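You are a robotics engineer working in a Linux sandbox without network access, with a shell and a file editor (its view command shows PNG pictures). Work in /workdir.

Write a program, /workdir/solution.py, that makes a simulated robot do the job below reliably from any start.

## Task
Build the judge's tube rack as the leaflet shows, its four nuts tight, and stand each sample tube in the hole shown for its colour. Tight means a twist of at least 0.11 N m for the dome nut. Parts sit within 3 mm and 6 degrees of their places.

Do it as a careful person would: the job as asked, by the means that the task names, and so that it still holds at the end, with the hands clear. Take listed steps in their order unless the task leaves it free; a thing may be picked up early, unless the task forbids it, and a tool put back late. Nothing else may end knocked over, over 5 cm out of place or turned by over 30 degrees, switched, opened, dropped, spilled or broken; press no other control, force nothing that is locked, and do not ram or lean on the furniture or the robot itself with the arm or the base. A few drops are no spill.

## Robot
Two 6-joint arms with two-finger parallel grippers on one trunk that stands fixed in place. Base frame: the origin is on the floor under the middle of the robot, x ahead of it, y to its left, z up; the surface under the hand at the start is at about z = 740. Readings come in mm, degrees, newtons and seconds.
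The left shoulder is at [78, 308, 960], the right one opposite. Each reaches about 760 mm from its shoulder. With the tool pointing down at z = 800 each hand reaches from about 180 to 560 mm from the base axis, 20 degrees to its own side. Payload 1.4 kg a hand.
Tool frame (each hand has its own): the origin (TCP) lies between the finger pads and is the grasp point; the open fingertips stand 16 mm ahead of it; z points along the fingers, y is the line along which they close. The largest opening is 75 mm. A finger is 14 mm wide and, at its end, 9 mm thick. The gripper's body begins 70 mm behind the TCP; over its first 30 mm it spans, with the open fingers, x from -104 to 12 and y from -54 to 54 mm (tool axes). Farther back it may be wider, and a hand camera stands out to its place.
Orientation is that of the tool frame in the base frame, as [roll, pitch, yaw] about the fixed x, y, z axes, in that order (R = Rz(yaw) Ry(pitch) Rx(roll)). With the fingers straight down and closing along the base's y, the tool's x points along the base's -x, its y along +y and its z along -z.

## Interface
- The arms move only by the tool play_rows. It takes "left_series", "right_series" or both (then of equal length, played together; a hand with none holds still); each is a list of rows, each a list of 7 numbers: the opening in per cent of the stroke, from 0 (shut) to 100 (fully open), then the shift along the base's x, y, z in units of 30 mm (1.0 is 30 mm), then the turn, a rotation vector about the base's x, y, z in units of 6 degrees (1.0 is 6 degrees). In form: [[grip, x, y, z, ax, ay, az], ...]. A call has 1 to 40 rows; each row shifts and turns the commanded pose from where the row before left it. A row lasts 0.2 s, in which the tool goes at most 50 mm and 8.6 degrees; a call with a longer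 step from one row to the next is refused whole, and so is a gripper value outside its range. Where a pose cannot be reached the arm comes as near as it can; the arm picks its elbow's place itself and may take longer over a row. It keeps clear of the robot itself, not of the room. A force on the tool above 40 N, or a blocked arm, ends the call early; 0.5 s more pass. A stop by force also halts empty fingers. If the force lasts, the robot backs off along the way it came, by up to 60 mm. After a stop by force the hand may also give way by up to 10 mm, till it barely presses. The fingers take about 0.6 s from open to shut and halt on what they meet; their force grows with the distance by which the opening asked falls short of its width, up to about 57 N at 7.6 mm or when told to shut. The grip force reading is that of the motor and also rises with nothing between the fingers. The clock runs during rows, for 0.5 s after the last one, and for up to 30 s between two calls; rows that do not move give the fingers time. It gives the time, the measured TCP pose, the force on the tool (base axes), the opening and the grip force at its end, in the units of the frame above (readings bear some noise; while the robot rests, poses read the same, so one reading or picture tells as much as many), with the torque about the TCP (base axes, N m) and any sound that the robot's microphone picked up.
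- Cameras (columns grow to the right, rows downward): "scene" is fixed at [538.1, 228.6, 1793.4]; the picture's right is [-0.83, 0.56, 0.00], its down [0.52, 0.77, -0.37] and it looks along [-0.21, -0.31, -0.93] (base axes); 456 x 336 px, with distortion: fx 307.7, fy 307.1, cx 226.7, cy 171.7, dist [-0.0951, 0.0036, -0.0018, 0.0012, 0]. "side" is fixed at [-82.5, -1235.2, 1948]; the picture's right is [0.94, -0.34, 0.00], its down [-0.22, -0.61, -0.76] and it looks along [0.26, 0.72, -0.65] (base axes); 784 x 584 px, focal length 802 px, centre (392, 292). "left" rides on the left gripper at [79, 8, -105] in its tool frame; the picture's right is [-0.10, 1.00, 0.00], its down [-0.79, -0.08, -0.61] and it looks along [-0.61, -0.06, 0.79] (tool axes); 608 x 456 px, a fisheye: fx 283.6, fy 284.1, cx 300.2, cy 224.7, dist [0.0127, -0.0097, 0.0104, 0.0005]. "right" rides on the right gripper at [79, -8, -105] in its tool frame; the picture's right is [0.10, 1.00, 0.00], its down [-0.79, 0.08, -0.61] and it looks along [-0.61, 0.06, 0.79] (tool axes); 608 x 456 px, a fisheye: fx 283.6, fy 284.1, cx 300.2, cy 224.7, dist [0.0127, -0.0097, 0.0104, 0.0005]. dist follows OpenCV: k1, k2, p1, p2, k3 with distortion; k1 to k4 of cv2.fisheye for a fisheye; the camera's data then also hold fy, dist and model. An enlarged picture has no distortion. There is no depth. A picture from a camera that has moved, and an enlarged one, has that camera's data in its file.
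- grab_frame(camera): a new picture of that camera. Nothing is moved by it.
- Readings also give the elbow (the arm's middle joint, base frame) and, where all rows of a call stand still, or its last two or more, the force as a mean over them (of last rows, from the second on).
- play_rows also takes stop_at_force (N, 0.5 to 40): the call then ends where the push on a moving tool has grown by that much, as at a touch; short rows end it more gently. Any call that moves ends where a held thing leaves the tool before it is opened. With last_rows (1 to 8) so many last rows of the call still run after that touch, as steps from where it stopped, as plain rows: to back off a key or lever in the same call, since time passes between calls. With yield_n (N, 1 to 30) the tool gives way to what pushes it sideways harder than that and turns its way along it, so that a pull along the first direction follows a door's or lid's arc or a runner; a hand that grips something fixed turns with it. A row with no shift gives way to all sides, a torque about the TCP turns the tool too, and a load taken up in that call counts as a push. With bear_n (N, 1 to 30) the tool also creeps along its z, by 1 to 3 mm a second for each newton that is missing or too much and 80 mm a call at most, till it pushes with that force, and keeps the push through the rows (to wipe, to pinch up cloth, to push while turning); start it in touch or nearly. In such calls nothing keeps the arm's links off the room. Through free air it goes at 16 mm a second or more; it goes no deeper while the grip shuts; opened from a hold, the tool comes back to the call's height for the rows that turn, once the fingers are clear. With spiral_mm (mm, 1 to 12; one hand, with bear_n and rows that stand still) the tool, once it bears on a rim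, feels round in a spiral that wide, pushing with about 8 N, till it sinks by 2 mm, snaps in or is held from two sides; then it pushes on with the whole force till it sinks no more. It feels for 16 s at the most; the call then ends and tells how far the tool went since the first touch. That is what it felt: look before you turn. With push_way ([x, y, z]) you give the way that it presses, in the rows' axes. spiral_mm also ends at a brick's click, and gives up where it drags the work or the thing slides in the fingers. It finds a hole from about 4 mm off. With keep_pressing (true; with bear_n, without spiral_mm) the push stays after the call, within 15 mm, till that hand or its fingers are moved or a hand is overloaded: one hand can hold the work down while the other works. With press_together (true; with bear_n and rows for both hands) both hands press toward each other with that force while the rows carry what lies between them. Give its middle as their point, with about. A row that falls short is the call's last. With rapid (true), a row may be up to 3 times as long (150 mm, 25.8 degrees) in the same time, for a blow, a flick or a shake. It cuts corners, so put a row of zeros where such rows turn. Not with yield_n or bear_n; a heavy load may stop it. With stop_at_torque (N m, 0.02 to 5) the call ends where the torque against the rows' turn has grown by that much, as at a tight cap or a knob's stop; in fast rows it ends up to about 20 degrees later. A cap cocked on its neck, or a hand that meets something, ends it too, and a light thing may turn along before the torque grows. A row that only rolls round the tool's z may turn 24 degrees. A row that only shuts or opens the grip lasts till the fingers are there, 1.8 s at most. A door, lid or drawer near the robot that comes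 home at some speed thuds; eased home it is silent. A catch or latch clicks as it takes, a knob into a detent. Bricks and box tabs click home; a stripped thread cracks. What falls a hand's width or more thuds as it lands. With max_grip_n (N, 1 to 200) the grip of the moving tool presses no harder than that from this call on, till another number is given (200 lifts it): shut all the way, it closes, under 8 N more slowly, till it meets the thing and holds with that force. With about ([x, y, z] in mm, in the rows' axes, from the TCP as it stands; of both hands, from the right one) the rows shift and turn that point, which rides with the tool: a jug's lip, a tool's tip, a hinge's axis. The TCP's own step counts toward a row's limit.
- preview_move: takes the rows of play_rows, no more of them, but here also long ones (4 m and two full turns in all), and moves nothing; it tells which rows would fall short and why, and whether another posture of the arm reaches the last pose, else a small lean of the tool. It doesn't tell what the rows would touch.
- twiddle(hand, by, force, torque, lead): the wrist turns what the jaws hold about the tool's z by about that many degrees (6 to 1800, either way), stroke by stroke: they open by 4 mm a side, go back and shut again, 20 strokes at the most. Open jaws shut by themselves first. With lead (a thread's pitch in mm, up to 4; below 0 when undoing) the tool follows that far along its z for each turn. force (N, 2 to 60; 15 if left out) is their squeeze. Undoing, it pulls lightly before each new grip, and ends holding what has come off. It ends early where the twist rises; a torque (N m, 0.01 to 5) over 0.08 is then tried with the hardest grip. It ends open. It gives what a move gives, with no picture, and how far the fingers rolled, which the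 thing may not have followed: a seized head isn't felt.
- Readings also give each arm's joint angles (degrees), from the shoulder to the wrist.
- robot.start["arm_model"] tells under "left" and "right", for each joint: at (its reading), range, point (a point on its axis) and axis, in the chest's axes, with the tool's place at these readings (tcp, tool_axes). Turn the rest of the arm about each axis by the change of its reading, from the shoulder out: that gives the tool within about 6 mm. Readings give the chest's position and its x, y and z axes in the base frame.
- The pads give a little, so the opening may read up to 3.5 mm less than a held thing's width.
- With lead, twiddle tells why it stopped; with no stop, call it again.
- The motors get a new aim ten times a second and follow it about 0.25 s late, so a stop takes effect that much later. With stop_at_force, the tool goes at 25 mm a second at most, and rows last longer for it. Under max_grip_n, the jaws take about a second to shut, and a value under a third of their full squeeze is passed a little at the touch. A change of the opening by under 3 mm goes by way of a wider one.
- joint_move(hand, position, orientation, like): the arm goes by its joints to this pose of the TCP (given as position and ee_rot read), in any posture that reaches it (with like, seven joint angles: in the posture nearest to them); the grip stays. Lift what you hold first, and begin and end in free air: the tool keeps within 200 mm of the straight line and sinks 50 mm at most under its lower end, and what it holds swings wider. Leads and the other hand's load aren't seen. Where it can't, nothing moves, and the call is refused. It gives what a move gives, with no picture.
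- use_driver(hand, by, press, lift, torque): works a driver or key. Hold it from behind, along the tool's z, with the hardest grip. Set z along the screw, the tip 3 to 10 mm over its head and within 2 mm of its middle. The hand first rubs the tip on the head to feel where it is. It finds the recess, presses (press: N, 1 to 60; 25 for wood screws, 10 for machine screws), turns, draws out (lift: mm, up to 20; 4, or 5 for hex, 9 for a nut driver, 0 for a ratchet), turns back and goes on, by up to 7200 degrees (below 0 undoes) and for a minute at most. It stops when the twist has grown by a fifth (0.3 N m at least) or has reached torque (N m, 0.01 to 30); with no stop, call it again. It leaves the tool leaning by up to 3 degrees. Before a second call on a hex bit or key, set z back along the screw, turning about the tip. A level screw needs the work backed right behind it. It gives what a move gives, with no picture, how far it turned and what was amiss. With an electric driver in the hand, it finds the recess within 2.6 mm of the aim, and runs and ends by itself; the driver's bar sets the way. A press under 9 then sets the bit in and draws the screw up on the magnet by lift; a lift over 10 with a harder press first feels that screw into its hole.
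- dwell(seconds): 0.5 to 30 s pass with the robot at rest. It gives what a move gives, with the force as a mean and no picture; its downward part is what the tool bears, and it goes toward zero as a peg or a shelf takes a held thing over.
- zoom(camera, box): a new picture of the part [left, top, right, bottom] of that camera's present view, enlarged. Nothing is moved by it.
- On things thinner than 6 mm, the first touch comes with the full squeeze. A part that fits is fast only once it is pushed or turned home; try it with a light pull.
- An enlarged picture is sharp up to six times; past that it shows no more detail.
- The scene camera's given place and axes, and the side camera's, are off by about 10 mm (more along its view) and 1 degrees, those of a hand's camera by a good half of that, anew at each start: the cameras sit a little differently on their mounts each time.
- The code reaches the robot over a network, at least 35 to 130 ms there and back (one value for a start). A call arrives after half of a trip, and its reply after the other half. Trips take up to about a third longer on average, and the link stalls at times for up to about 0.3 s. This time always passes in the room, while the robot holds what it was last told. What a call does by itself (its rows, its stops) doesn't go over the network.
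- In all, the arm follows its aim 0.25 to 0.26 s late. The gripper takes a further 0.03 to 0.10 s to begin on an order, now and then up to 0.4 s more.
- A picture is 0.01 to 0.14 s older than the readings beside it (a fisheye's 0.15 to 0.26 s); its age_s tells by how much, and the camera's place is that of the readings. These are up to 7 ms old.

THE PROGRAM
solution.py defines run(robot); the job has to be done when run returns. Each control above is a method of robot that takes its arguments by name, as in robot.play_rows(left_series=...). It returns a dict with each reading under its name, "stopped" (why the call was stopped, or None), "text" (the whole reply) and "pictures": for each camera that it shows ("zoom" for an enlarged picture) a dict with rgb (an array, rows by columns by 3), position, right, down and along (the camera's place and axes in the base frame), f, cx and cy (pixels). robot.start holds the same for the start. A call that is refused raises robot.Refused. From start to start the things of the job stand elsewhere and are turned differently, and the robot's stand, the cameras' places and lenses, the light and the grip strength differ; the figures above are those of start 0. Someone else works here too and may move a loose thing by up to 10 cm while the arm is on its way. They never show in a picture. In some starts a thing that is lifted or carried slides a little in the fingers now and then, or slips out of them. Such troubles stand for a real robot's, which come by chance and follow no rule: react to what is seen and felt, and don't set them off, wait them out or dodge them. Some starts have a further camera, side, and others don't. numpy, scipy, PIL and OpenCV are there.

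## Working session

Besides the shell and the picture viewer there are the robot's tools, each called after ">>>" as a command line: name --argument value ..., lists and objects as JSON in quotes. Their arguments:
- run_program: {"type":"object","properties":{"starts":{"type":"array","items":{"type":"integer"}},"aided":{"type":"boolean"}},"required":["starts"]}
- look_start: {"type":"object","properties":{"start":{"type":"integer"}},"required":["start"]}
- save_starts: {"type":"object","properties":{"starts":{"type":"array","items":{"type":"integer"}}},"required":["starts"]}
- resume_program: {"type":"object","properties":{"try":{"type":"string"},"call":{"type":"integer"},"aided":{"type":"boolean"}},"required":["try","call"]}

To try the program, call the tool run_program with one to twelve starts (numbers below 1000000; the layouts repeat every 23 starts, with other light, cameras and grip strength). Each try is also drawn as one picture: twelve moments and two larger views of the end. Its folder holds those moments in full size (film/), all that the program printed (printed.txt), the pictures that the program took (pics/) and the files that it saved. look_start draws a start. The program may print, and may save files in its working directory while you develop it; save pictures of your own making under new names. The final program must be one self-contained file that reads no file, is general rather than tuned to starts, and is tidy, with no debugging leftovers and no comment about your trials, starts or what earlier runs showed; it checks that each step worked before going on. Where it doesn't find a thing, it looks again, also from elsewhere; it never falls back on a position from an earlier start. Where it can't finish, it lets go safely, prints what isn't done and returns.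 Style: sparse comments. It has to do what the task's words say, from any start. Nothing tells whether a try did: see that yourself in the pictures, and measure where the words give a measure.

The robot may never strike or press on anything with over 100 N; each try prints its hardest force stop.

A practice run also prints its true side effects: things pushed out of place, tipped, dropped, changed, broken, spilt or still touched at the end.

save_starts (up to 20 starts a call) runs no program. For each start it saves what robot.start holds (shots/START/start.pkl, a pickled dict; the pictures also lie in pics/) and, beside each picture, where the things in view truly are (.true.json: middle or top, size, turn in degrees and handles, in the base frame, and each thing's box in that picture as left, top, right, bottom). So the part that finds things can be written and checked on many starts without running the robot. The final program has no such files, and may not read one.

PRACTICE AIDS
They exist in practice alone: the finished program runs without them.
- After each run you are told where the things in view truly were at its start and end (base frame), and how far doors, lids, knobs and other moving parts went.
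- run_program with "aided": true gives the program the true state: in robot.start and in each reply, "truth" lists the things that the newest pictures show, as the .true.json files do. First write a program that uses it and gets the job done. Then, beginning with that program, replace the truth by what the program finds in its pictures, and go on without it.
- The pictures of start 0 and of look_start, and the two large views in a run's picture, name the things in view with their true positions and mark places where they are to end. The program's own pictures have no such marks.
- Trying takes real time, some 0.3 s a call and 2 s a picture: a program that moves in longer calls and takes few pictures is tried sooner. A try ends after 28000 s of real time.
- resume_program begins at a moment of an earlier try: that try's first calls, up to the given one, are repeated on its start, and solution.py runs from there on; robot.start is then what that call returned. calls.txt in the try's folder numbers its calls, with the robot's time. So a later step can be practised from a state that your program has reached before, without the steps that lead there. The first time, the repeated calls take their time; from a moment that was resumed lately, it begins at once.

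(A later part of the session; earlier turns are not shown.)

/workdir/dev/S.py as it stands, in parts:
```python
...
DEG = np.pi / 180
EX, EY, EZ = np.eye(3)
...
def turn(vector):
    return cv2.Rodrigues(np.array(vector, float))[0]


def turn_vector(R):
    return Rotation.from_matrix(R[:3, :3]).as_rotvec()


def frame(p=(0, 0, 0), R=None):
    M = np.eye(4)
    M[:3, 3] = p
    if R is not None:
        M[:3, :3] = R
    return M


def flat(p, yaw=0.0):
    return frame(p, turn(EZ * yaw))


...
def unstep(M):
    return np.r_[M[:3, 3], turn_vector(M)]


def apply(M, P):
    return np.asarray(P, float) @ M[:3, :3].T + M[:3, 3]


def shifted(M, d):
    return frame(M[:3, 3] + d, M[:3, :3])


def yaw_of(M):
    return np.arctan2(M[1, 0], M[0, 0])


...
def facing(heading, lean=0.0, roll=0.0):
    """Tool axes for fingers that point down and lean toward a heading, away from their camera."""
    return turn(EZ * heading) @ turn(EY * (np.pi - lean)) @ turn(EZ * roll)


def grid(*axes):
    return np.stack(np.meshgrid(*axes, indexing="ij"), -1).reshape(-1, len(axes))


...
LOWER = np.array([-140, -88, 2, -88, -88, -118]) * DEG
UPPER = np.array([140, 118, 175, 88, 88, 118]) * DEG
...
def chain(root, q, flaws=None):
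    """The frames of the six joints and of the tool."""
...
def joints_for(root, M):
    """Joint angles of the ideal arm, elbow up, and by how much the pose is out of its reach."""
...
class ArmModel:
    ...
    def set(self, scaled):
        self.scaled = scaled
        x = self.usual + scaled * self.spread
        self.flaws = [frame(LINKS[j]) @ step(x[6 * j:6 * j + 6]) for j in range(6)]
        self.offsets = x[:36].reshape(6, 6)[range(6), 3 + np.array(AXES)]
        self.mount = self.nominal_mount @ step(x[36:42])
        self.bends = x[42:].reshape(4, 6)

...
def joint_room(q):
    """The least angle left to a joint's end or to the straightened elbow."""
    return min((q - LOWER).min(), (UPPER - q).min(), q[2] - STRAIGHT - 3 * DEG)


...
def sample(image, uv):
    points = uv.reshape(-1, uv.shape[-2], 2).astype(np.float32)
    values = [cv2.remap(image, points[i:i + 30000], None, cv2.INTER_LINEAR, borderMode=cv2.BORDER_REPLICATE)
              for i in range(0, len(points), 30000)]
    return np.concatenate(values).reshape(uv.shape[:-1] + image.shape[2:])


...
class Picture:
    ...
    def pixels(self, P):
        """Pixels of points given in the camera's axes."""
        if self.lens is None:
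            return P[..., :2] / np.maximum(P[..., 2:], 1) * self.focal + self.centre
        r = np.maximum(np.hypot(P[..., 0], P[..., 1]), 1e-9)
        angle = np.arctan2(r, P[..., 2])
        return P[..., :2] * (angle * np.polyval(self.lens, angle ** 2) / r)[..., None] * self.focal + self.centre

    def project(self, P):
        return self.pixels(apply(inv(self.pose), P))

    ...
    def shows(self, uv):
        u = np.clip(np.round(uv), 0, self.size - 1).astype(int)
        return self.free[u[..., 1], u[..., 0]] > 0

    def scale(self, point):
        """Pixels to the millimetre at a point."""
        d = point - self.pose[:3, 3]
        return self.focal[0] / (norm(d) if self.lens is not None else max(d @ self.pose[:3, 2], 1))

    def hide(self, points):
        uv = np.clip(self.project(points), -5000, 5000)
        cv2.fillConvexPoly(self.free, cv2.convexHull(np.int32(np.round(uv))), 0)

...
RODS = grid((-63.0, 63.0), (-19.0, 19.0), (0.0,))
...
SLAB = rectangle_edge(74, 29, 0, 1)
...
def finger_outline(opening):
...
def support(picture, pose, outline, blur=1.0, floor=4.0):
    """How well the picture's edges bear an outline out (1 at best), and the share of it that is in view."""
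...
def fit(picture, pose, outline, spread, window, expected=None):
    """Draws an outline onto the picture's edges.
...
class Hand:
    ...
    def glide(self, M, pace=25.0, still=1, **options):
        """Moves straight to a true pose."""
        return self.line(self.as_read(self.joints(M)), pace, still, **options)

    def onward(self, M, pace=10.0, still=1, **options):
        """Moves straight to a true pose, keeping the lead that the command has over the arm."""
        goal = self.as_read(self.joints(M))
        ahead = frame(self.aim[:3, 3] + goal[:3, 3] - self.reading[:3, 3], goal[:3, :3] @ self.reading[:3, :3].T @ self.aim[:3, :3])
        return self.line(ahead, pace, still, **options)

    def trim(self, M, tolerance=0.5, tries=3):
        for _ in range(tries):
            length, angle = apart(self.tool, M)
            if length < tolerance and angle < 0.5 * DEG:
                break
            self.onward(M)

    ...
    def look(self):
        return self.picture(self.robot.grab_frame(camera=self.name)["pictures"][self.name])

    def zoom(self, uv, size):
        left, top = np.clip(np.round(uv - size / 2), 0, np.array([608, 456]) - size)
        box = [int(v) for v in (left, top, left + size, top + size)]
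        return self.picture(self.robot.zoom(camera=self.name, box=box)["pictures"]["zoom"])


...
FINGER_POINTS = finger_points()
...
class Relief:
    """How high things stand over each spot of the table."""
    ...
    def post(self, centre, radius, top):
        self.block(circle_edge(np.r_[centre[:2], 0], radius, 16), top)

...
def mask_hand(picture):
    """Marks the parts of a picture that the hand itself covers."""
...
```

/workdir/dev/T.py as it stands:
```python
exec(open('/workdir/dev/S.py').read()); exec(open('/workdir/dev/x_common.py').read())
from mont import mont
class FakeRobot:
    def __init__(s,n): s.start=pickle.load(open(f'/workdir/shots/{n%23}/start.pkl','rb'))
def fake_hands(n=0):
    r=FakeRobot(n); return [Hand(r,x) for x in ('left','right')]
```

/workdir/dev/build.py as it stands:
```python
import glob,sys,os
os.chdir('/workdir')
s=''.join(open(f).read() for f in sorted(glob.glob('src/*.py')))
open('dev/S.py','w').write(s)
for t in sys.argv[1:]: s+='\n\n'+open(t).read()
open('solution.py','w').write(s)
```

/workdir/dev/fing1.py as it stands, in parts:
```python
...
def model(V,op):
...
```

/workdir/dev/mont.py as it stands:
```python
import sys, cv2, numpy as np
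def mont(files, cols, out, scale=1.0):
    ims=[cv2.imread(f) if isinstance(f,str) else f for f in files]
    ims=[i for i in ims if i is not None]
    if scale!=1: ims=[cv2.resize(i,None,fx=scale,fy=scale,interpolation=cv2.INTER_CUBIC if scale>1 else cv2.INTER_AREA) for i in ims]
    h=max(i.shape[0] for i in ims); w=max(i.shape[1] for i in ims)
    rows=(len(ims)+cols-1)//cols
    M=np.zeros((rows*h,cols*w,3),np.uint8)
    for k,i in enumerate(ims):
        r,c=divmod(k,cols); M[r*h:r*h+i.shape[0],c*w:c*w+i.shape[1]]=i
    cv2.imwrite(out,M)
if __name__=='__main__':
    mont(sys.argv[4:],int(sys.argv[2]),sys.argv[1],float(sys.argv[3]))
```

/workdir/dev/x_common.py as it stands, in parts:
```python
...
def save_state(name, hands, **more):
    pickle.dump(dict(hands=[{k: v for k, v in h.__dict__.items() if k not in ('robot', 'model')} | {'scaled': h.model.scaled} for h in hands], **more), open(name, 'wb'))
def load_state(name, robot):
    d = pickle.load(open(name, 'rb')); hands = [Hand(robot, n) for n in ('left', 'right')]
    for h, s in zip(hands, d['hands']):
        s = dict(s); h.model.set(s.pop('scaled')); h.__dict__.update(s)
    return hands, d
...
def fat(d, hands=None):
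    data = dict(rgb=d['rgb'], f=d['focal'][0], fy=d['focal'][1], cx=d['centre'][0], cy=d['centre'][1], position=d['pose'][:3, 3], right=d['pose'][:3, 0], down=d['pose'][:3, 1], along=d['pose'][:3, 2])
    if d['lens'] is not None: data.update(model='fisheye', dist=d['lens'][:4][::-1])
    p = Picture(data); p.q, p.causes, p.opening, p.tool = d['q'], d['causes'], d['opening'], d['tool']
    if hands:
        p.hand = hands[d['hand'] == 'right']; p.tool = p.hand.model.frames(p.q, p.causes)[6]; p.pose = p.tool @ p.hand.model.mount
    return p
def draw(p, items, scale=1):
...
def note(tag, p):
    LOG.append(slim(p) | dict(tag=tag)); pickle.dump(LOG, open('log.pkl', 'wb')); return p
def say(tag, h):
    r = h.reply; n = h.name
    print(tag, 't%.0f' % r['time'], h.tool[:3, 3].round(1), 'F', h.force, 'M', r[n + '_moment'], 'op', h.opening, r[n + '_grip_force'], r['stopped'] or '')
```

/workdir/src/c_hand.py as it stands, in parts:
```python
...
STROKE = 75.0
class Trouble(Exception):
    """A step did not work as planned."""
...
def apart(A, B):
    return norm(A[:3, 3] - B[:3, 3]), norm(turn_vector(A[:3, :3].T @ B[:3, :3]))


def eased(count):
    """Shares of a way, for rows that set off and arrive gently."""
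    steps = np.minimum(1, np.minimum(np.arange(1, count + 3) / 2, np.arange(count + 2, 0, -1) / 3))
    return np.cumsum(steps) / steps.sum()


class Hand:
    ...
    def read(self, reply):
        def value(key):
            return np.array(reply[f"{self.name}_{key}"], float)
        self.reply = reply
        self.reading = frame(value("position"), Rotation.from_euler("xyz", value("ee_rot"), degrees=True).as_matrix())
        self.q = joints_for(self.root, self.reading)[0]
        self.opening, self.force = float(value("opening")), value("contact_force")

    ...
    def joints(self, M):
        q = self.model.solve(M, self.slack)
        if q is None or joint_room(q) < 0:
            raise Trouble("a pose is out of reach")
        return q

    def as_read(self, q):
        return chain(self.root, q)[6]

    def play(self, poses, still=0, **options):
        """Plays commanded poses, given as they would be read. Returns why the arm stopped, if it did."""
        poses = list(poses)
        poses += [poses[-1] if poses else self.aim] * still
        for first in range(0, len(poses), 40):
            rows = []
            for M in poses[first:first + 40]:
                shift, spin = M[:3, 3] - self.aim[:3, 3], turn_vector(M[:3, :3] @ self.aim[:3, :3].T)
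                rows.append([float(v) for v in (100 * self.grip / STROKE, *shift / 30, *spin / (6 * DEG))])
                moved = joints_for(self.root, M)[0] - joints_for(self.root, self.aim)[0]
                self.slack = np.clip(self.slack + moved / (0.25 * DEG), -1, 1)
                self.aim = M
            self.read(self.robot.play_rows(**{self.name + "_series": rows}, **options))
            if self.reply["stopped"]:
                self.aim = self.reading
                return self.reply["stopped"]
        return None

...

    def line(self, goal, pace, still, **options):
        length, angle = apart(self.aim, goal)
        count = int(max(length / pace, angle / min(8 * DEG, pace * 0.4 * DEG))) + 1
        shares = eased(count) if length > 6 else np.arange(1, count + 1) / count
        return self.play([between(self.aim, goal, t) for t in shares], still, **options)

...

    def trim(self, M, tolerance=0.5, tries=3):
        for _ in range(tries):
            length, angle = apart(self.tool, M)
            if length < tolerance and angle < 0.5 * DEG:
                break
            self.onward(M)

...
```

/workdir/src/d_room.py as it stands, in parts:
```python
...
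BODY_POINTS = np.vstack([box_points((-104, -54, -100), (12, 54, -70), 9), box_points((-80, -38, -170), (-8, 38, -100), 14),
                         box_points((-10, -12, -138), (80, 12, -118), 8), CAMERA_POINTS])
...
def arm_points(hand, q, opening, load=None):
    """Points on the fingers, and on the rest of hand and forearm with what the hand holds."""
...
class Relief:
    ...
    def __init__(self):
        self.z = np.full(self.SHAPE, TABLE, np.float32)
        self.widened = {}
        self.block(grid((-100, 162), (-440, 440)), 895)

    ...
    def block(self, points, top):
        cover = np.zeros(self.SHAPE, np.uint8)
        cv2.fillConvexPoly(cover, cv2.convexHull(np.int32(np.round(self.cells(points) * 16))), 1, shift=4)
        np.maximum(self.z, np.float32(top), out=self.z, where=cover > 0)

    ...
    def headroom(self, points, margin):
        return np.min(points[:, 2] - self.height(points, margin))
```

```bash
cd /workdir && python3 - <<'E'
s=open('src/c_hand.py').read()
a=s.index('    def play(self'); b=s.index('    def line(self')
s=s[:a]+'''    def rows(self, poses):
        return {self.name + "_series": [
            [float(v) for v in (100 * self.grip / STROKE, *(B[:3, 3] - A[:3, 3]) / 30,
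                                *turn_vector(B[:3, :3] @ A[:3, :3].T) / (6 * DEG))]
            for A, B in zip([self.aim] + poses, poses)]}

    def play(self, poses, still=0, **options):
        """Plays commanded poses, given as they would be read. Returns why the arm stopped, if it did."""
        poses = poses + [poses[-1] if poses else self.aim] * still
        for first in range(0, len(poses), 40):
            batch = poses[first:first + 40]
            self.read(self.robot.play_rows(**self.rows(batch), **options))
            for moved in np.diff([joints_for(self.root, M)[0] for M in [self.aim] + batch], axis=0):
                self.slack = np.clip(self.slack + moved / (0.25 * DEG), -1, 1)
            stopped = self.reply["stopped"] or ("out of reach" if "out of reach" in self.reply["text"] else None)
            self.aim = self.reading if stopped or options.keys() & {"bear_n", "yield_n"} else batch[-1]
            if stopped:
                return stopped
        return None

    def route(self, waypoints, pace):
        """Commanded poses that lead through joint angles."""
        corners = [joints_for(self.root, self.aim)[0]] + list(waypoints)
        poses = []
        for a, b in zip(corners, corners[1:]):
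            trial = [self.as_read(a + (b - a) * t) for t in np.linspace(0, 1, 9)]
            length, angle = 8 * np.max([apart(A, B) for A, B in zip(trial, trial[1:])], 0)
            if length > 0.5 or angle > 0.1 * DEG:
                count = int(max(length / pace, angle / min(8 * DEG, pace * 0.2 * DEG))) + 1
                poses += [self.as_read(a + (b - a) * t) for t in eased(count)]
        return poses

    def can_play(self, poses):
        sparse = poses[::-1][::len(poses) // 40 + 1][::-1]
        return not poses or "short" not in self.robot.preview_move(**self.rows(sparse))["text"]

    def swing(self, waypoints, pace=45.0, still=2):
        return self.play(self.route(waypoints, pace), still)

'''+s[b:]
open('src/c_hand.py','w').write(s)
s=open('src/d_room.py').read()
s=s.replace("self.block(grid((-100, 162), (-440, 440)), 895)","self.block(grid((-100, 158), (-440, 440)), 900)")
s+='''

MARGINS = (14, 6, 2, 0)


def clearance(hand, q, relief, opening, load=None):
    """The widest of the margins that the arm keeps to all around it, or -1."""
    fingers, rest = arm_points(hand, q, opening, load)
    if q[2] > 130 * DEG:
        local = apply(inv(chain(hand.root, q)[1]), rest[:len(BODY_POINTS)])
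        if np.hypot(local[:, 0], local[:, 1]).min() < 58:
            return -1
    for margin in MARGINS:
        if relief.headroom(fingers, margin) > 0.5 + 0.8 * margin * (margin > 6) and \\
                relief.headroom(rest, margin + 4 * (margin < 6)) > 3 + 0.8 * margin * (margin > 6):
            return margin
    return -1


def ways(hand, goal, relief, opening, load=None):
    """Yields lists of waypoints that lead clear to the goal's joint angles, the simplest first."""
    start, known = hand.q, {}
    ends = [(hand.as_read(q)[:3, 3], min(2, clearance(hand, q, relief, opening, load))) for q in (start, goal)]

    def free(a, b):
        key = (a.tobytes(), b.tobytes())
        if key not in known:
            count = int(abs(b - a) @ (500, 500, 400, 250, 200, 120) / 22) + 2
            known[key] = all(roomy(a + (b - a) * t) for t in sorted(np.linspace(0, 1, count), key=lambda t: abs(t - 0.5)))
        return known[key]

    def roomy(q):
        tip = hand.as_read(q)[:3, 3]
        needed = min([MARGINS[0]] + [margin for place, margin in ends if norm(tip - place) < 45])
        return joint_room(q) > 0 and clearance(hand, q, relief, opening, load) >= needed

    def lifted(q, angle):
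        return q - np.array([0, 1, -0.3, 0, 0, 0]) * angle * DEG

    lifts = sorted(itertools.product((0, 6, 12, 20, 32), repeat=2), key=lambda pair: sum(pair) + max(pair))
    tucked = np.array([0, -5, 105, 60, 0, 0]) * DEG
    for detour in (0, 1, 2):
        for first, last in lifts:
            a, b = lifted(start, first), lifted(goal, last)
            middle = [[], [(a + b) / 4 + np.r_[(a + b)[0] / 4, tucked[1:] / 2]],
                      [np.r_[a[0], tucked[1:]], np.r_[b[0], tucked[1:]]]][detour]
            path = [start, a] + middle + [b, goal]
            if all(free(p, q) for p, q in zip(path, path[1:])):
                yield path[1:]


def travel(hand, M, relief, load=None, pace=45.0):
    """Takes the hand through free air to a true pose."""
    for path in itertools.islice(ways(hand, hand.joints(M), relief, max(hand.grip, hand.opening), load), 6):
        poses = hand.route(path, pace)
        if hand.can_play(poses):
            if hand.play(poses, 2):
                raise Trouble("the arm was stopped on its way")
            if apart(hand.aim, hand.reading)[0] > 6:
                hand.aim = hand.reading
            return
    raise Trouble("there is no clear way")
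'''
open('src/d_room.py','w').write(s)
E
python3 dev/build.py; cd dev; python3 - <<'E'
from T import *
# nut positions from calibrated pictures
st=pickle.load(open('state1.pkl','rb')); hands=fake_hands()
for h,s in zip(hands,st['hands']): h.model.set(s['scaled'])
D=pickle.load(open('../runs/009_start1/log.pkl','rb'))
xs,ys=np.arange(150,900,1.),np.arange(-450,620,1.)
P=np.dstack([*np.meshgrid(xs,ys,indexing='ij'),np.full((len(xs),len(ys)),740.)]); S_=[]
for d in D['log']:
    p=mask_hand(fat(d,hands)); uv=p.project(P); im=sample(p.rgb,uv).astype(np.float32); ok=p.shows(uv)&(norm(P-p.pose[:3,3],axis=2)<620)
    im[~ok]=np.nan; S_.append(im.astype(np.float16))
import warnings; warnings.simplefilter('ignore')
M=np.nanmedian(np.array(S_[:16]+S_[16::2]),0); cv2.imwrite('m.png',np.nan_to_num(M)[::-1,::-1,::-1].astype(np.uint8))
print(st['marks'])
E
```

```text
[('plate', array([[ -0.02,   1.  ,   0.  , 513.57],
       [ -1.  ,  -0.02,   0.  ,  71.75],
       [  0.  ,   0.  ,   1.  , 758.  ],
       [  0.  ,   0.  ,   0.  ,   1.  ]])), ('plate', array([[ -0.02,   1.  ,   0.  , 604.32],
       [ -1.  ,  -0.02,   0.  ,  69.93],
       [  0.  ,   0.  ,   1.  , 758.  ],
       [  0.  ,   0.  ,   0.  ,   1.  ]])), ('base', array([[ -0.84,   0.54,   0.  , 360.52],
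       [ -0.54,  -0.84,   0.  ,   1.06],
       [  0.  ,   0.  ,   1.  , 751.  ],
       [  0.  ,   0.  ,   0.  ,   1.  ]]))]
```

View /workdir/dev/m.png

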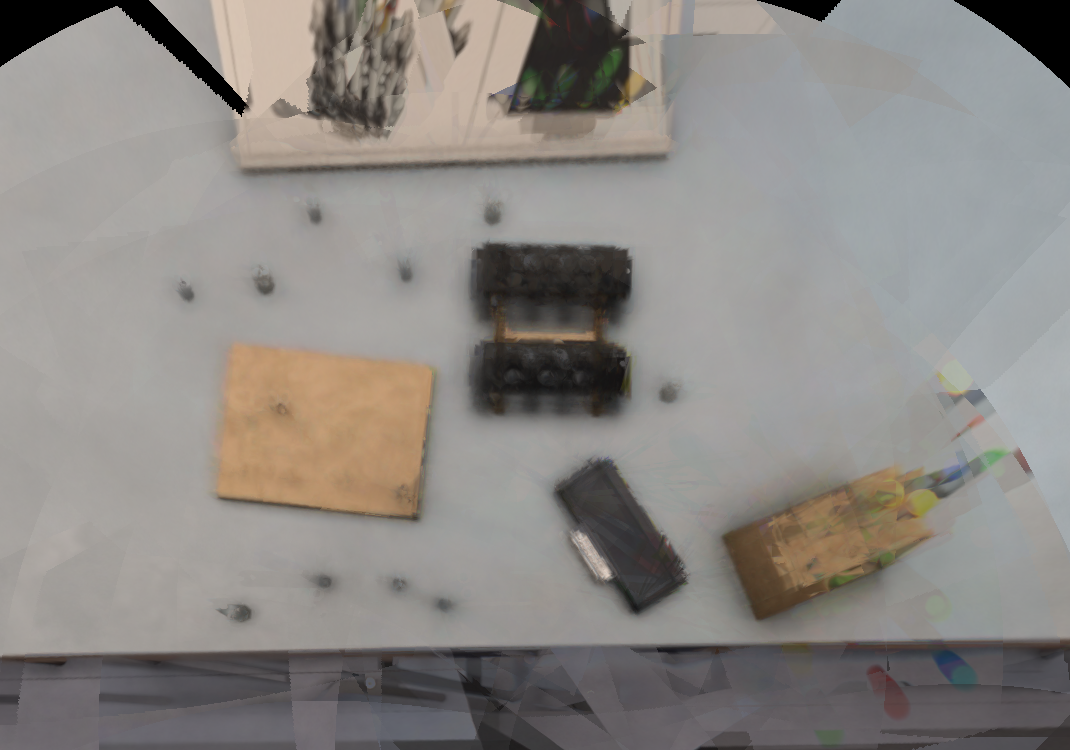

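```bash
cd /workdir/dev && cat > lay.py <<'E'
import json,glob,numpy as np
def layout(s):
    T={}
    for f in glob.glob(f'/workdir/shots/{s}/pics/*.true.json'):
        for t in json.load(open(f))['things']: T[(t['name'],tuple(t['centre']))]=t
    return list(T.values())
E
python3 - <<'E'
from T import *
from lay import layout
hands=fake_hands()
for s in range(23):
    out=[]
    for t in sorted([t for t in layout(s) if 'plate' in t['name']],key=lambda t:t['centre'][0]):
        P=flat((*t['centre'][:2],756),t['yaw']*DEG); res=[]
        for tilt,off in ((0,0),(0,35),(0,65),(8,35),(12,65)):
            best=(999,)
            for h in hands:
                for a,lean,tl,o in itertools.product((0,np.pi),range(-30,56,5),{-tilt,tilt},{-off,off}):
                    M=P@frame((o,0,0),turn(EX*tl*DEG)@facing(a,lean*DEG)); M=M@frame((0,0,-8)); q,short=joints_for(h.root,M)
                    if min((q-LOWER).min(),(UPPER-q).min())>4*DEG and short<best[0]: best=(short,h.name[0],lean)
            res.append('%4.0f %s%3d'%best)
        out.append(' '.join(res))
    print('%2d'%s,' | '.join(out))
E
```

```text
 0 -186 r 55 -188 r 55 -187 r 55 -216 r 55 -229 r 55 |  -95 r 55  -96 r 55  -95 r 55 -124 r 55 -138 r 50
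 1  -91 l 55  -90 l 55  -97 r 55 -119 l 55 -132 l 45 |    1 l 55   -1 r 55   -9 r 55  -28 l 55  -46 r 55
 2  -65 r 55  -79 r 55  -90 r 55 -102 r 55 -124 r 55 |   18 r 55    6 r 55   -3 r 55  -18 r 55  -39 r 55
 3  -87 r 55  -90 r 55  -89 r 55 -117 r 55 -131 r 55 |    4 r 55    2 r 55    3 r 55  -26 r 55  -40 r 55
 4    6 r 55    4 r 55    5 r 55  -24 r 55  -38 r 55 |   97 r 55   95 r 55   96 r 55   67 r 55   53 r 50
 5  -93 r 55  -98 r 55  -99 r 55 -124 r 55 -140 r 55 |   -3 r 55   -6 r 55   -7 r 55  -34 r 55  -49 r 55
 6  -18 r 55  -28 l 55  -39 l 55  -50 l 55  -73 l 55 |   69 l 55   57 l 55   48 l 55   33 l 55   12 l 55
 7 -190 l 55 -206 l 55 -218 l 55 -227 l 55 -251 l 55 | -109 l 55 -122 l 55 -130 l 55 -145 l 55 -166 l 55
 8 -122 r 55 -142 r 55 -156 r 55 -161 r 55 -187 r 55 |  -46 r 55  -62 r 55  -74 r 55  -84 r 55 -107 r 55
 9  -26 l 55  -39 l 55  -48 l 55  -62 l 55  -84 l 55 |   58 l 55   47 l 55   40 l 55   23 l 55    2 l 55
10  -94 r 55  -94 r 55 -101 l 55 -122 r 55 -136 l 55 |   -2 r 55   -6 l 55  -13 l 55  -31 r 55  -50 l 55
11 -118 r 55 -131 r 55 -141 r 55 -154 r 55 -176 r 55 |  -35 r 55  -46 r 55  -53 r 55  -70 r 55  -90 r 55
12  -15 r 55  -22 r 55  -25 r 55  -48 r 55  -66 r 55 |   74 r 55   68 r 55   66 r 55   41 r 55   25 r 55
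13  -49 r 55  -59 r 55  -65 r 55  -83 r 55 -103 r 55 |   38 r 55   30 r 55   25 r 55    4 r 55  -15 r 55
14 -225 r 55 -241 r 55 -251 r 55 -262 r 55 -285 r 55 | -143 r 55 -155 r 55 -162 r 55 -179 r 55 -199 r 55
15 -109 r 55 -112 r 55 -113 r 55 -139 r 55 -154 r 55 |  -19 r 55  -22 r 55  -22 r 55  -49 r 55  -64 r 55
16  -20 r 55  -38 r 55  -52 r 55  -58 r 55  -83 r 55 |   59 r 55   43 r 55   32 r 55   21 r 55   -2 r 55
17 -143 r 55 -160 r 55 -171 r 55 -181 r 55 -205 r 55 |  -62 r 55  -75 r 55  -84 r 55  -98 r 55 -120 r 55
18 -174 l 55 -178 l 55 -178 l 55 -205 l 55 -220 l 55 |  -83 l 55  -86 l 55  -85 l 55 -114 l 55 -128 l 55
19  -88 l 55 -106 l 55 -120 l 55 -127 l 55 -152 l 55 |  -11 l 55  -26 l 55  -37 l 55  -48 l 55  -71 l 55
20  -57 r 55  -73 r 55  -85 r 55  -95 r 55 -118 r 55 |   23 r 55   10 r 55    1 r 55  -13 r 55  -35 r 55
21 -109 r 55 -128 r 55 -142 r 55 -148 r 55 -173 r 55 |  -32 r 55  -48 r 55  -59 r 55  -70 r 55  -93 r 55
22  -77 l 55  -83 l 55  -86 l 55 -110 l 55 -127 l 55 |   12 l 55    7 l 55    5 l 55  -20 l 55  -36 l 55
```

```bash
cd /workdir/dev && cat >> x_common.py <<'E'
def refit(h, pose, outline, tag='fit', spread=(8, 8, 3, .7, .7, 3), window=5):
    h.play([], 1); f = mask_hand(note(tag, h.look()))
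    new, info = fit(f, pose, outline, spread, window)
    print(tag, unstep(inv(pose) @ new) / (1, 1, 1, DEG, DEG, DEG), np.round(support(f, new, outline), 2)); return new, f
def basic_relief(st):
    r = Relief()
    for k, M in st['marks']:
        r.block(apply(M, SLAB[:, :3]), M[2, 3])
        if k == 'base':
            for c in RODS: r.post(apply(M, c), 3, 819)
    r.block(grid((270, 410), (-265, -100)), 860); r.block(grid((730, 1000), (-60, 390)), 1050)
    return r
E
cat > x_c.py <<'E'
def run(robot):
    hands, st = load_state('/workdir/dev/state1.pkl', robot); L, R = hands
    for h in hands: h.read(robot.start); h.aim = h.reading
    h = L; relief = basic_relief(st)
    near, far, base = [M for k, M in st['marks']]
    # far plate by two holes
    def hole_pose(P, depth, lean=45 * DEG):
        R_ = P[:3, :3] @ facing(90 * DEG, lean)
        return frame(apply(P, (-16, -14.5, -depth)), R_) @ frame((-6.7, 0, -16))
    h.grip = 27
    travel(h, hole_pose(far, -50), relief); far, f = refit(h, far, plate_outline)
    note('stand', h.zoom(f.project(apply(far, (0, -45, 0))), 260))
    h.glide(hole_pose(far, -12)); h.trim(hole_pose(far, -12)); far, f = refit(h, far, plate_outline)
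    h.trim(hole_pose(far, -3)); h.onward(hole_pose(far, 6), stop_at_force=8); say('in holes', h); print(hole_pose(far, 6)[:3, 3])
    note('holes', h.zoom(f.pixels(apply(inv(h.model.mount), (0, 0, 14))), 160))
    h.fingers(0, 25); say('shut', h)
    h.onward(shifted(h.tool, EZ * 25)); say('up', h)
    note('lifted', h.zoom(f.pixels(apply(inv(h.model.mount), (0, 0, 14))), 260))
    refit(h, shifted(far, EZ * 25), plate_outline, 'held', (5, 5, 8, 8, 8, 3))
    h.onward(shifted(h.tool, -EZ * 25), stop_at_force=8); h.fingers(27); h.glide(hole_pose(far, -90))
    # near plate by its edges
    h.grip = 70
    edge_pose = lambda P, z, lean=25 * DEG: frame(apply(P, (-10, 0, z)), P[:3, :3] @ facing(0, lean)) @ frame((-6.7, 0, -16))
    travel(h, edge_pose(near, 50), relief); near, f = refit(h, near, plate_outline)
    h.glide(edge_pose(near, 10)); h.trim(edge_pose(near, 10)); near, f = refit(h, near, plate_outline)
    h.onward(edge_pose(near, -8), stop_at_force=8); say('edge', h); print(edge_pose(near, -8)[:3, 3])
    note('edge', h.zoom(f.pixels(apply(inv(h.model.mount), (0, 0, 14))), 260))
    h.fingers(0, 40); say('shut', h); held = inv(h.tool) @ near
    h.onward(shifted(h.tool, EZ * 70)); say('up', h)
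    P, f = refit(h, h.tool @ held, plate_outline, 'held', (3, 3, 3, 3, 3, 2)); held = inv(h.tool) @ P
    over = lambda z: base @ flat((0, 0, z + 4), np.pi) @ inv(held)
    print(yaw_of(base) / DEG, yaw_of(near) / DEG)
    over = lambda z: base @ flat((0, 0, z + 4), 0) @ inv(held)
    travel(h, over(100), relief, apply(held, SLAB[:, :3])); h.glide(over(80)); h.trim(over(80)); h.play([], 1)
    f = note('over', h.look()); note('over z', h.zoom(f.project(apply(base, (-30, 0, 50))), 330))
    h.trim(over(71), .4)
    for z in (60, 1):
        h.onward(over(z), stop_at_force=12); say('in', h); print(over(z)[:3, 3])
    h.fingers(68); h.glide(over(110)); note('placed', h.look())
    # drag the far plate
    h.grip = 27; relief = basic_relief(st)
    travel(h, hole_pose(far, -40), relief); far, f = refit(h, far, plate_outline)
    note('stand', h.zoom(f.project(apply(far, (0, -45, 0))), 260))
    h.trim(hole_pose(far, -3)); h.onward(hole_pose(far, 4), stop_at_force=8); say('in holes', h)
    goal = far @ flat((0, -100, 0), 25 * DEG)
    h.onward(hole_pose(goal, 4), stop_at_force=15); say('dragged', h)
    h.glide(hole_pose(goal, -60)); refit(h, goal, plate_outline, 'dragged')
    save_state('state.pkl', hands, **{k: st[k] for k in ('G', 'marks')})
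E
python3 build.py dev/x_common.py dev/x_c.py
```

```text
(no output)
```

>>> resume_program --try "009_start1" --call 70

```text
start 1: the program ran to its end; ended at 190 s after 69 calls; force stops 0; side effects: none; picture: runs/012_start1/film.png
truly, at the start (base frame, mm): rack base middle [352.0, 1.0, 779.0], turned -148.0 degrees; short spacer middle [483.0, 324.0, 755.0], turned 112.0 degrees; long spacer middle [293.0, 168.0, 759.0], turned -58.0 degrees; short spacer middle [601.0, 416.0, 747.0], turned -83.0 degrees; long spacer middle [317.0, 287.0, 759.0], turned -167.0 degrees; short spacer middle [313.0, 214.0, 747.0], turned -167.0 degrees; long spacer middle [396.0, 205.0, 767.0], turned 69.0 degrees; short spacer middle [675.0, 289.0, 747.0], turned -85.0 degrees; long spacer middle [618.0, 201.0, 759.0], turned -26.0 degrees; holed acrylic plate middle [508.0, 63.0, 756.0], turned -92.0 degrees; holed acrylic plate middle [598.0, 60.0, 756.0], turned -92.0 degrees; blue-capped sample tube middle [363.0, -178.0, 802.0], turned -68.0 degrees; blue-capped sample tube middle [333.0, -238.0, 802.0], turned -68.0 degrees; green-capped sample tube middle [300.0, -155.0, 802.0], turned -68.0 degrees; green-capped sample tube middle [379.0, -220.0, 802.0], turned -68.0 degrees; yellow-capped sample tube middle [346.0, -136.0, 802.0], turned -68.0 degrees
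truly, at the end (base frame, mm): rack base middle [352.0, 1.0, 779.0], turned -148.0 degrees; short spacer middle [483.0, 324.0, 755.0], turned 112.0 degrees; long spacer middle [293.0, 168.0, 759.0], turned -58.0 degrees; short spacer middle [601.0, 416.0, 747.0], turned -83.0 degrees; long spacer middle [317.0, 287.0, 759.0], turned -167.0 degrees; short spacer middle [313.0, 214.0, 747.0], turned -167.0 degrees; long spacer middle [396.0, 205.0, 767.0], turned 69.0 degrees; short spacer middle [675.0, 289.0, 747.0], turned -85.0 degrees; long spacer middle [618.0, 201.0, 759.0], turned -26.0 degrees; holed acrylic plate middle [355.0, -5.0, 753.0], turned -148.0 degrees; holed acrylic plate middle [504.0, 66.0, 756.0], turned -66.0 degrees; blue-capped sample tube middle [363.0, -178.0, 802.0], turned -68.0 degrees; blue-capped sample tube middle [333.0, -238.0, 802.0], turned -68.0 degrees; green-capped sample tube middle [300.0, -155.0, 802.0], turned -68.0 degrees; green-capped sample tube middle [379.0, -220.0, 802.0], turned -68.0 degrees; yellow-capped sample tube middle [346.0, -136.0, 802.0], turned -68.0 degrees
fit [-3.05 -1.65  1.06  0.16  0.22  0.17] [0.67 1.  ]
fit [ 2.38 -0.63  0.17  0.08  0.02 -0.26] [0.45 0.99]
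in holes t123 [581.2  86.5 770.1] F [-0.5  1.1  1.2] M [-0.02, 0.02, -0.02] op 26.6 0.1 
[581.29  87.05 769.25]
shut t124 [581.4  86.4 770. ] F [-0.8  0.3  1.8] M [0.05, 0.05, 0.01] op 13.4 22.3 
up t126 [580.1  87.  790.6] F [ 2.3 -1.8 -1.9] M [-0.02, -0.01, 0.02] op 13.4 21.6 
held [ 0.73 -0.86 -1.7  -6.27  0.07 -0.69] [0.17 0.76]
fit [-1.32 -0.83  0.5   0.31 -0.01  0.08] [0.72 1.  ]
fit [ 0.87 -0.14  0.39 -0.1  -0.04 -0.06] [0.74 1.  ]
edge t144 [512.5  83.7 776.4] F [-2.4  0.5 -0.9] M [-0.06, 0.01, -0.01] op 70.4 0.0 stopped in row 4 (left hand): the force on the tool changed by as much as was asked; the commanded pose now lies on the row's line, as far along as the tool got
[512.8   82.91 768.21]
shut t146 [512.7  83.6 777.5] F [-2.8  0.9  0.1] M [-0.04, 0.04, 0.01] op 56.8 37.6 
up t148 [512.4  83.9 844.6] F [-0.8 -0.1 -0.6] M [-0.02, 0.0, 0.01] op 56.8 37.4 
held [0.11 0.17 1.41 0.04 0.87 0.21] [0.81 0.95]
-147.22888826696112 -91.16936194587596
in t163 [370.5   8.2 834.5] F [-1.   1.3  1.3] M [0.0, 0.04, 0.01] op 56.8 38.6 
[370.29   7.57 832.11]
in t166 [370.8   7.3 771.7] F [ 3.5 -1.9  0.6] M [0.05, 0.06, -0.04] op 56.8 38.3 
[370.29   7.57 773.11]
fit [ 0.07 -0.84 -0.58 -0.06  0.08  0.13] [0.65 1.  ]
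in holes t183 [579.7  86.8 770.9] F [ 0.2 -0.8  1.9] M [0.0, 0.03, 0.03] op 27.3 0.1 
dragged t188 [479.1  78.3 770.7] F [-0.9  1.1  0.2] M [-0.04, -0.03, -0.04] op 27.3 0.1 
dragged [ 1.29  6.36 -0.11 -0.15 -0.17  0.39] [0.6 1. ]
```

```bash
cd /workdir/dev && python3 - <<'E'
from T import *
L=pickle.load(open('../runs/012_start1/log.pkl','rb'))
ims=[]
for d in L:
    if d['lens'] is not None: continue
    im=cv2.convertScaleAbs(d['rgb'][:,:,::-1],alpha=1.5); cv2.putText(im,d['tag'],(10,30),0,1,(0,0,255),2); ims.append(im)
mont(ims,3,'m.png',0.9)
E
```

```text
(no output)
```

View /workdir/dev/m.png

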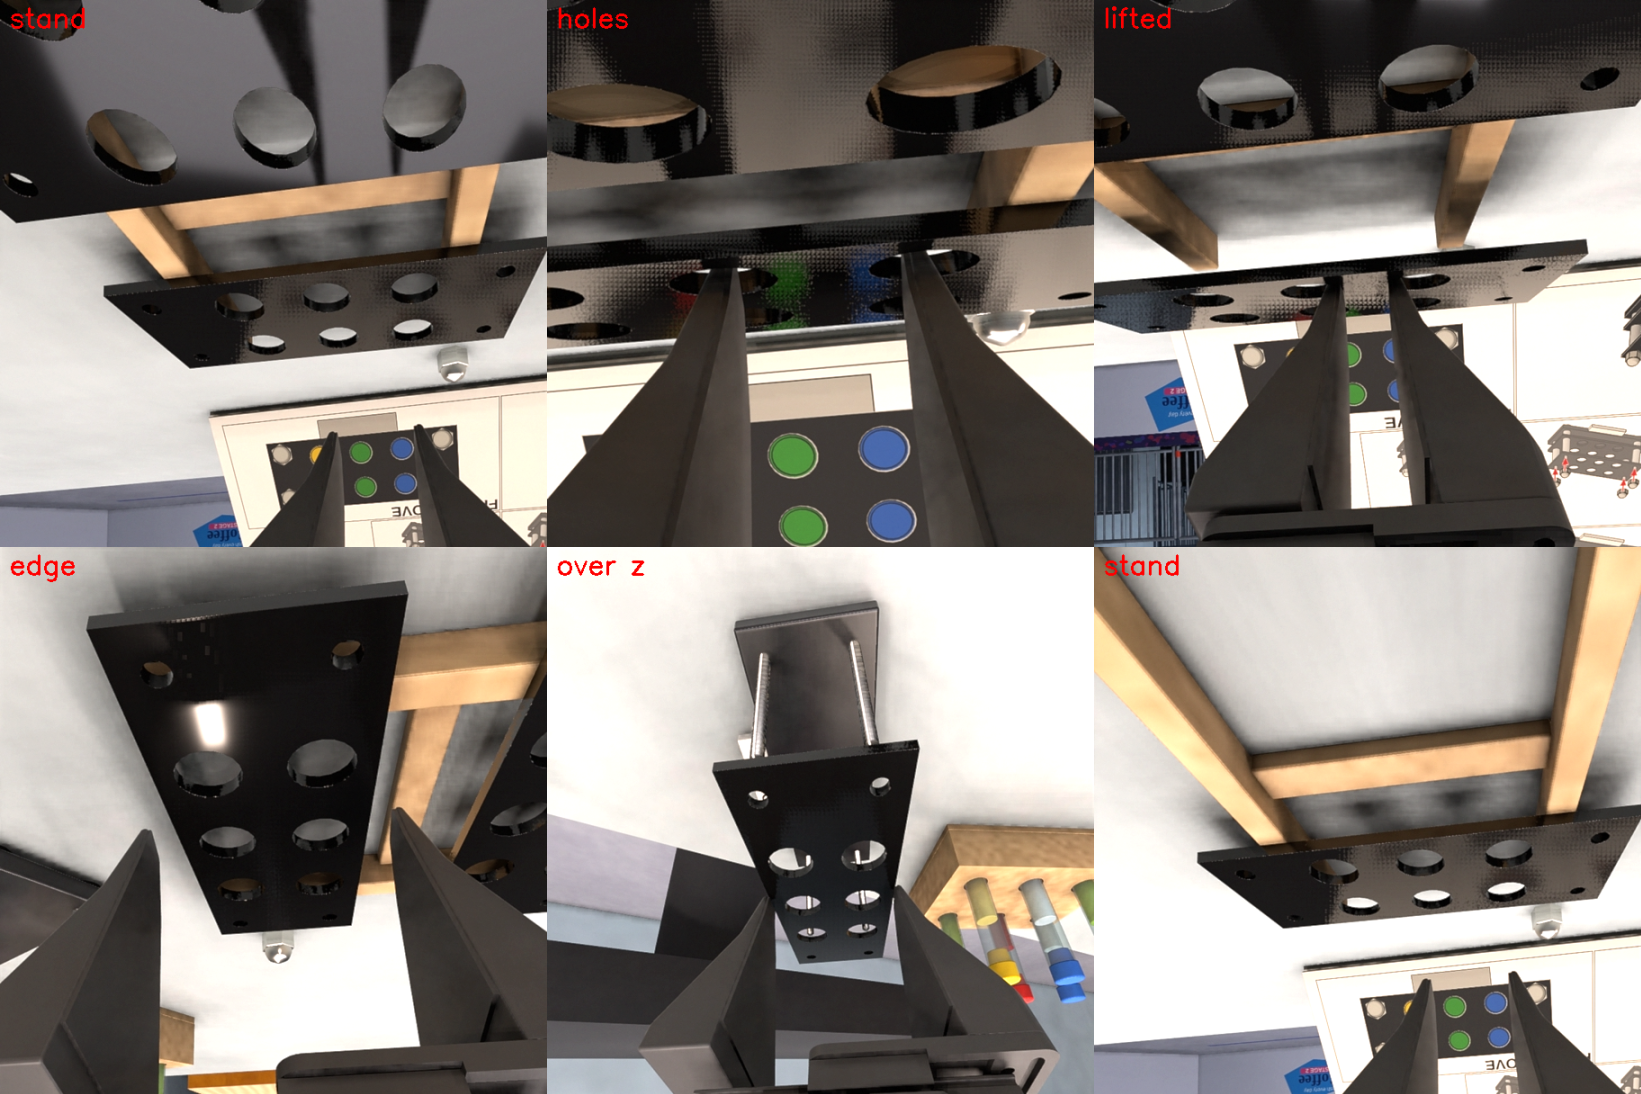

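```bash
cd /workdir/dev && python3 - <<'E'
from T import *
L=pickle.load(open('../runs/012_start1/log.pkl','rb')); st=pickle.load(open('state1.pkl','rb'))
near,far,base=[M for k,M in st['marks']]; ims=[]
for d in L:
    if d['tag'] not in('edge','over z','lifted'): continue
    p=fat(d); fo=finger_outline(d['opening'])
    P0={'edge':near,'over z':base@flat((0,0,84)),'lifted':shifted(far,EZ*21)}[d['tag']]
    for s in (1,-1): p.hide(apply(p.tool,(FINGER_POINTS[::5]+(0,p.opening/2,0))*(1,s,1)))
    P,info=fit(p,P0,plate_outline,(5,5,5,4,4,3),12); P,info=fit(p,P,plate_outline,(5,5,5,4,4,3),4)
    print(d['tag'],unstep(inv(P0)@P)/(1,1,1,DEG,DEG,DEG),support(p,P,plate_outline),'tip in plate',apply(inv(P)@p.tool,(6.7,0,16)))
    p.free[:]=1; F,info=fit(p,p.tool,lambda c:fo,(3,3,3,.1,.1,.1),8); print('  fingers',unstep(inv(p.tool)@F)[:3],d['opening'])
    ims.append(cv2.convertScaleAbs(draw(p,[(P,plate_outline),(p.tool,lambda c:fo)]),alpha=1.5))
mont(ims,3,'m.png',1)
E
```

```text
lifted [-0.89 -4.25  0.93  0.2   0.42  0.27] (np.float64(0.3152521406898352), np.float64(0.7348484848484849)) tip in plate [-15.81 -13.74  -5.47]
  fingers [ 0.4   0.44 -0.3 ] 13.4
edge [-0.61 -0.45  2.03  0.24 -0.17  0.05] (np.float64(0.7020970049029208), np.float64(1.0)) tip in plate [-10.64  -0.85  -0.96]
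  fingers [ 0.19  0.4  -1.  ] 70.4
over z [-0.01  0.14  0.17 -0.05 -0.09 -0.28] (np.float64(0.7123291946765157), np.float64(1.0)) tip in plate [-10.74  -0.35  -0.56]
  fingers [-0.52  0.58  0.49] 56.8
```

View /workdir/dev/m.png

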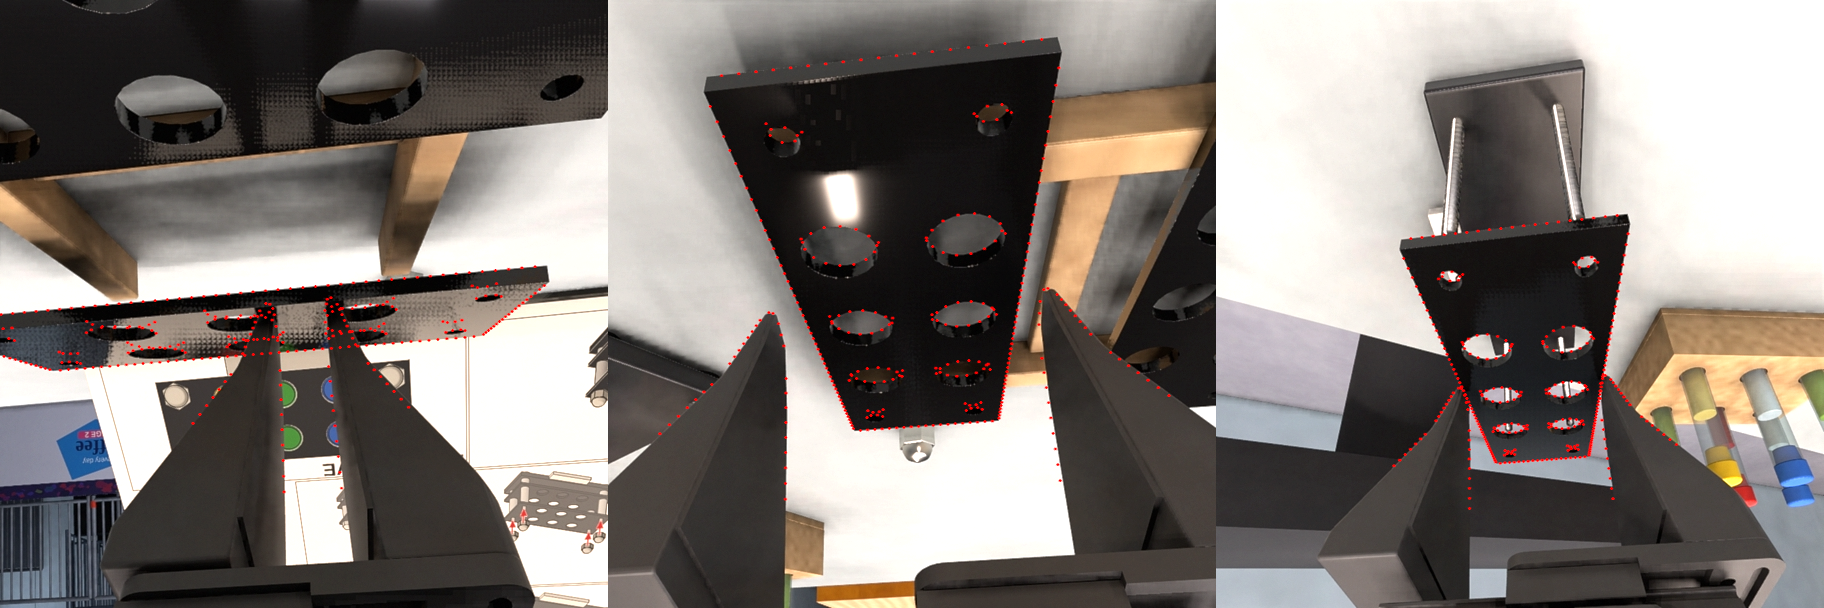

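```bash
cd /workdir
cd dev && python3 - <<'E'
s=open('../src/c_hand.py').read()
s=s.replace('''    def trim(self''','''    def feel(self, M, force=10):
        """Moves straight toward a pose till something is in the way. Returns the distance left."""
        left = np.inf
        while self.onward(M, 10, stop_at_force=force):
            before, left = left, apart(self.tool, M)[0]
            if before - left < 1.2:
                return left
        return 0.0

    def trim(self''')
open('../src/c_hand.py','w').write(s)
E
cat > x_d.py <<'E'
def run(robot):
    hands, st = load_state('/workdir/runs/012_start1/state.pkl', robot); L, R = hands
    h = L; relief = basic_relief(st)
    near, far, base = [M for k, M in st['marks']]
    p = np.array([286, 379, 740.]); h.grip = 40
    tipzoom = lambda tag, size=120: note(tag, h.zoom(f.pixels(apply(inv(h.model.mount), (0, 0, 14))), size))
    travel(h, frame((400, 379, 775), facing(175 * DEG * 0 + 100 * DEG, 0)) @ frame((0, 0, -40)), relief)
    f = h.look(); note('nut side', h.zoom(f.project(p + EZ * 8), 80))
    grasp = frame(p + EZ * 19.5, facing(20 * DEG))
    travel(h, shifted(grasp, EZ * 40), relief); h.trim(shifted(grasp, EZ * 40)); h.play([], 1)
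    f = h.look(); note('nut', h.zoom(f.project(p + EZ * 8), 80))
    h.glide(shifted(grasp, EZ * 5)); h.trim(grasp); tipzoom('down')
    h.fingers(0, 25); say('shut', h); tipzoom('shut')
    h.glide(shifted(grasp, EZ * 100)); tipzoom('held')
    save_state('state0.pkl', hands, **{k: st[k] for k in ('G', 'marks')})
E
python3 build.py dev/x_common.py dev/x_d.py; tail -1 ../runs/012_start1/calls.txt
```

```text
139 190.4 s grab_frame
```

>>> resume_program --try "012_start1" --call 139

```text
start 1: the program ran to its end; ended at 207 s after 19 calls; force stops 0; side effects: tr nut is still touched; picture: runs/013_start1/film.png
truly, at the start (base frame, mm): rack base middle [352.0, 1.0, 779.0], turned -148.0 degrees; short spacer middle [483.0, 324.0, 755.0], turned 112.0 degrees; long spacer middle [293.0, 168.0, 759.0], turned -58.0 degrees; short spacer middle [601.0, 416.0, 747.0], turned -83.0 degrees; long spacer middle [317.0, 287.0, 759.0], turned -167.0 degrees; short spacer middle [313.0, 214.0, 747.0], turned -167.0 degrees; long spacer middle [396.0, 205.0, 767.0], turned 69.0 degrees; short spacer middle [675.0, 289.0, 747.0], turned -85.0 degrees; long spacer middle [618.0, 201.0, 759.0], turned -26.0 degrees; holed acrylic plate middle [508.0, 63.0, 756.0], turned -92.0 degrees; holed acrylic plate middle [598.0, 60.0, 756.0], turned -92.0 degrees; blue-capped sample tube middle [363.0, -178.0, 802.0], turned -68.0 degrees; blue-capped sample tube middle [333.0, -238.0, 802.0], turned -68.0 degrees; green-capped sample tube middle [300.0, -155.0, 802.0], turned -68.0 degrees; green-capped sample tube middle [379.0, -220.0, 802.0], turned -68.0 degrees; yellow-capped sample tube middle [346.0, -136.0, 802.0], turned -68.0 degrees
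truly, at the end (base frame, mm): rack base middle [352.0, 1.0, 779.0], turned -148.0 degrees; short spacer middle [483.0, 324.0, 755.0], turned 112.0 degrees; long spacer middle [293.0, 168.0, 759.0], turned -58.0 degrees; short spacer middle [601.0, 416.0, 747.0], turned -83.0 degrees; long spacer middle [317.0, 287.0, 759.0], turned -167.0 degrees; short spacer middle [313.0, 214.0, 747.0], turned -167.0 degrees; long spacer middle [396.0, 205.0, 767.0], turned 69.0 degrees; short spacer middle [675.0, 289.0, 747.0], turned -85.0 degrees; long spacer middle [618.0, 201.0, 759.0], turned -26.0 degrees; holed acrylic plate middle [357.0, -5.0, 753.0], turned -148.0 degrees; holed acrylic plate middle [597.0, 59.0, 756.0], turned -92.0 degrees; blue-capped sample tube middle [363.0, -178.0, 802.0], turned -68.0 degrees; blue-capped sample tube middle [333.0, -238.0, 802.0], turned -68.0 degrees; green-capped sample tube middle [300.0, -155.0, 802.0], turned -68.0 degrees; green-capped sample tube middle [379.0, -220.0, 802.0], turned -68.0 degrees; yellow-capped sample tube middle [346.0, -136.0, 802.0], turned -68.0 degrees
shut t205 [285.6 378.8 759.1] F [0.7 0.8 0.6] M [0.04, 0.0, -0.04] op 16.7 23.9
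```

```bash
cd /workdir/dev && python3 - <<'E'
from T import *
L=pickle.load(open('../runs/013_start1/log.pkl','rb'))
ims=[]
for d in L:
    if d['lens'] is not None: continue
    p=fat(d); im=cv2.convertScaleAbs(d['rgb'][:,:,::-1],alpha=1.4); cv2.putText(im,d['tag'],(10,30),0,1,(0,0,255),2)
    c=np.array([286,379,740.]) if d['tag'] in('nut side','nut','down') else apply(p.tool,(0,0,19.5))
    print(d['tag'],p.scale(c),p.project(c+np.outer((0,10,20),EZ)).ravel(),p.pose[:3,3]-c)
    for u in p.project(c+np.outer((0,10,20),EZ)): cv2.circle(im,np.int32(u),2,(0,0,255),-1)
    ims.append(im)
mont(ims,3,'m.png',1)
E
```

```text
nut side 6.29767143170086 [246.68 314.1  271.3  337.54 297.61 362.58] [123.82 -79.6  241.69]
nut 11.056796394108382 [298.78 277.9  299.59 327.2  300.48 381.13] [-75.57 -20.58 171.54]
down 9.033201458437315 [301.72 298.75 302.76 348.52 303.92 404.09] [-76.13 -21.69 130.39]
shut 9.027237257365682 [300.53 286.98 301.51 336.2  302.6  391.14] [-75.46 -21.25 131.14]
held 9.02723725736568 [300.53 286.98 301.41 336.14 302.39 391.02] [-75.38 -21.18 131.2 ]
```

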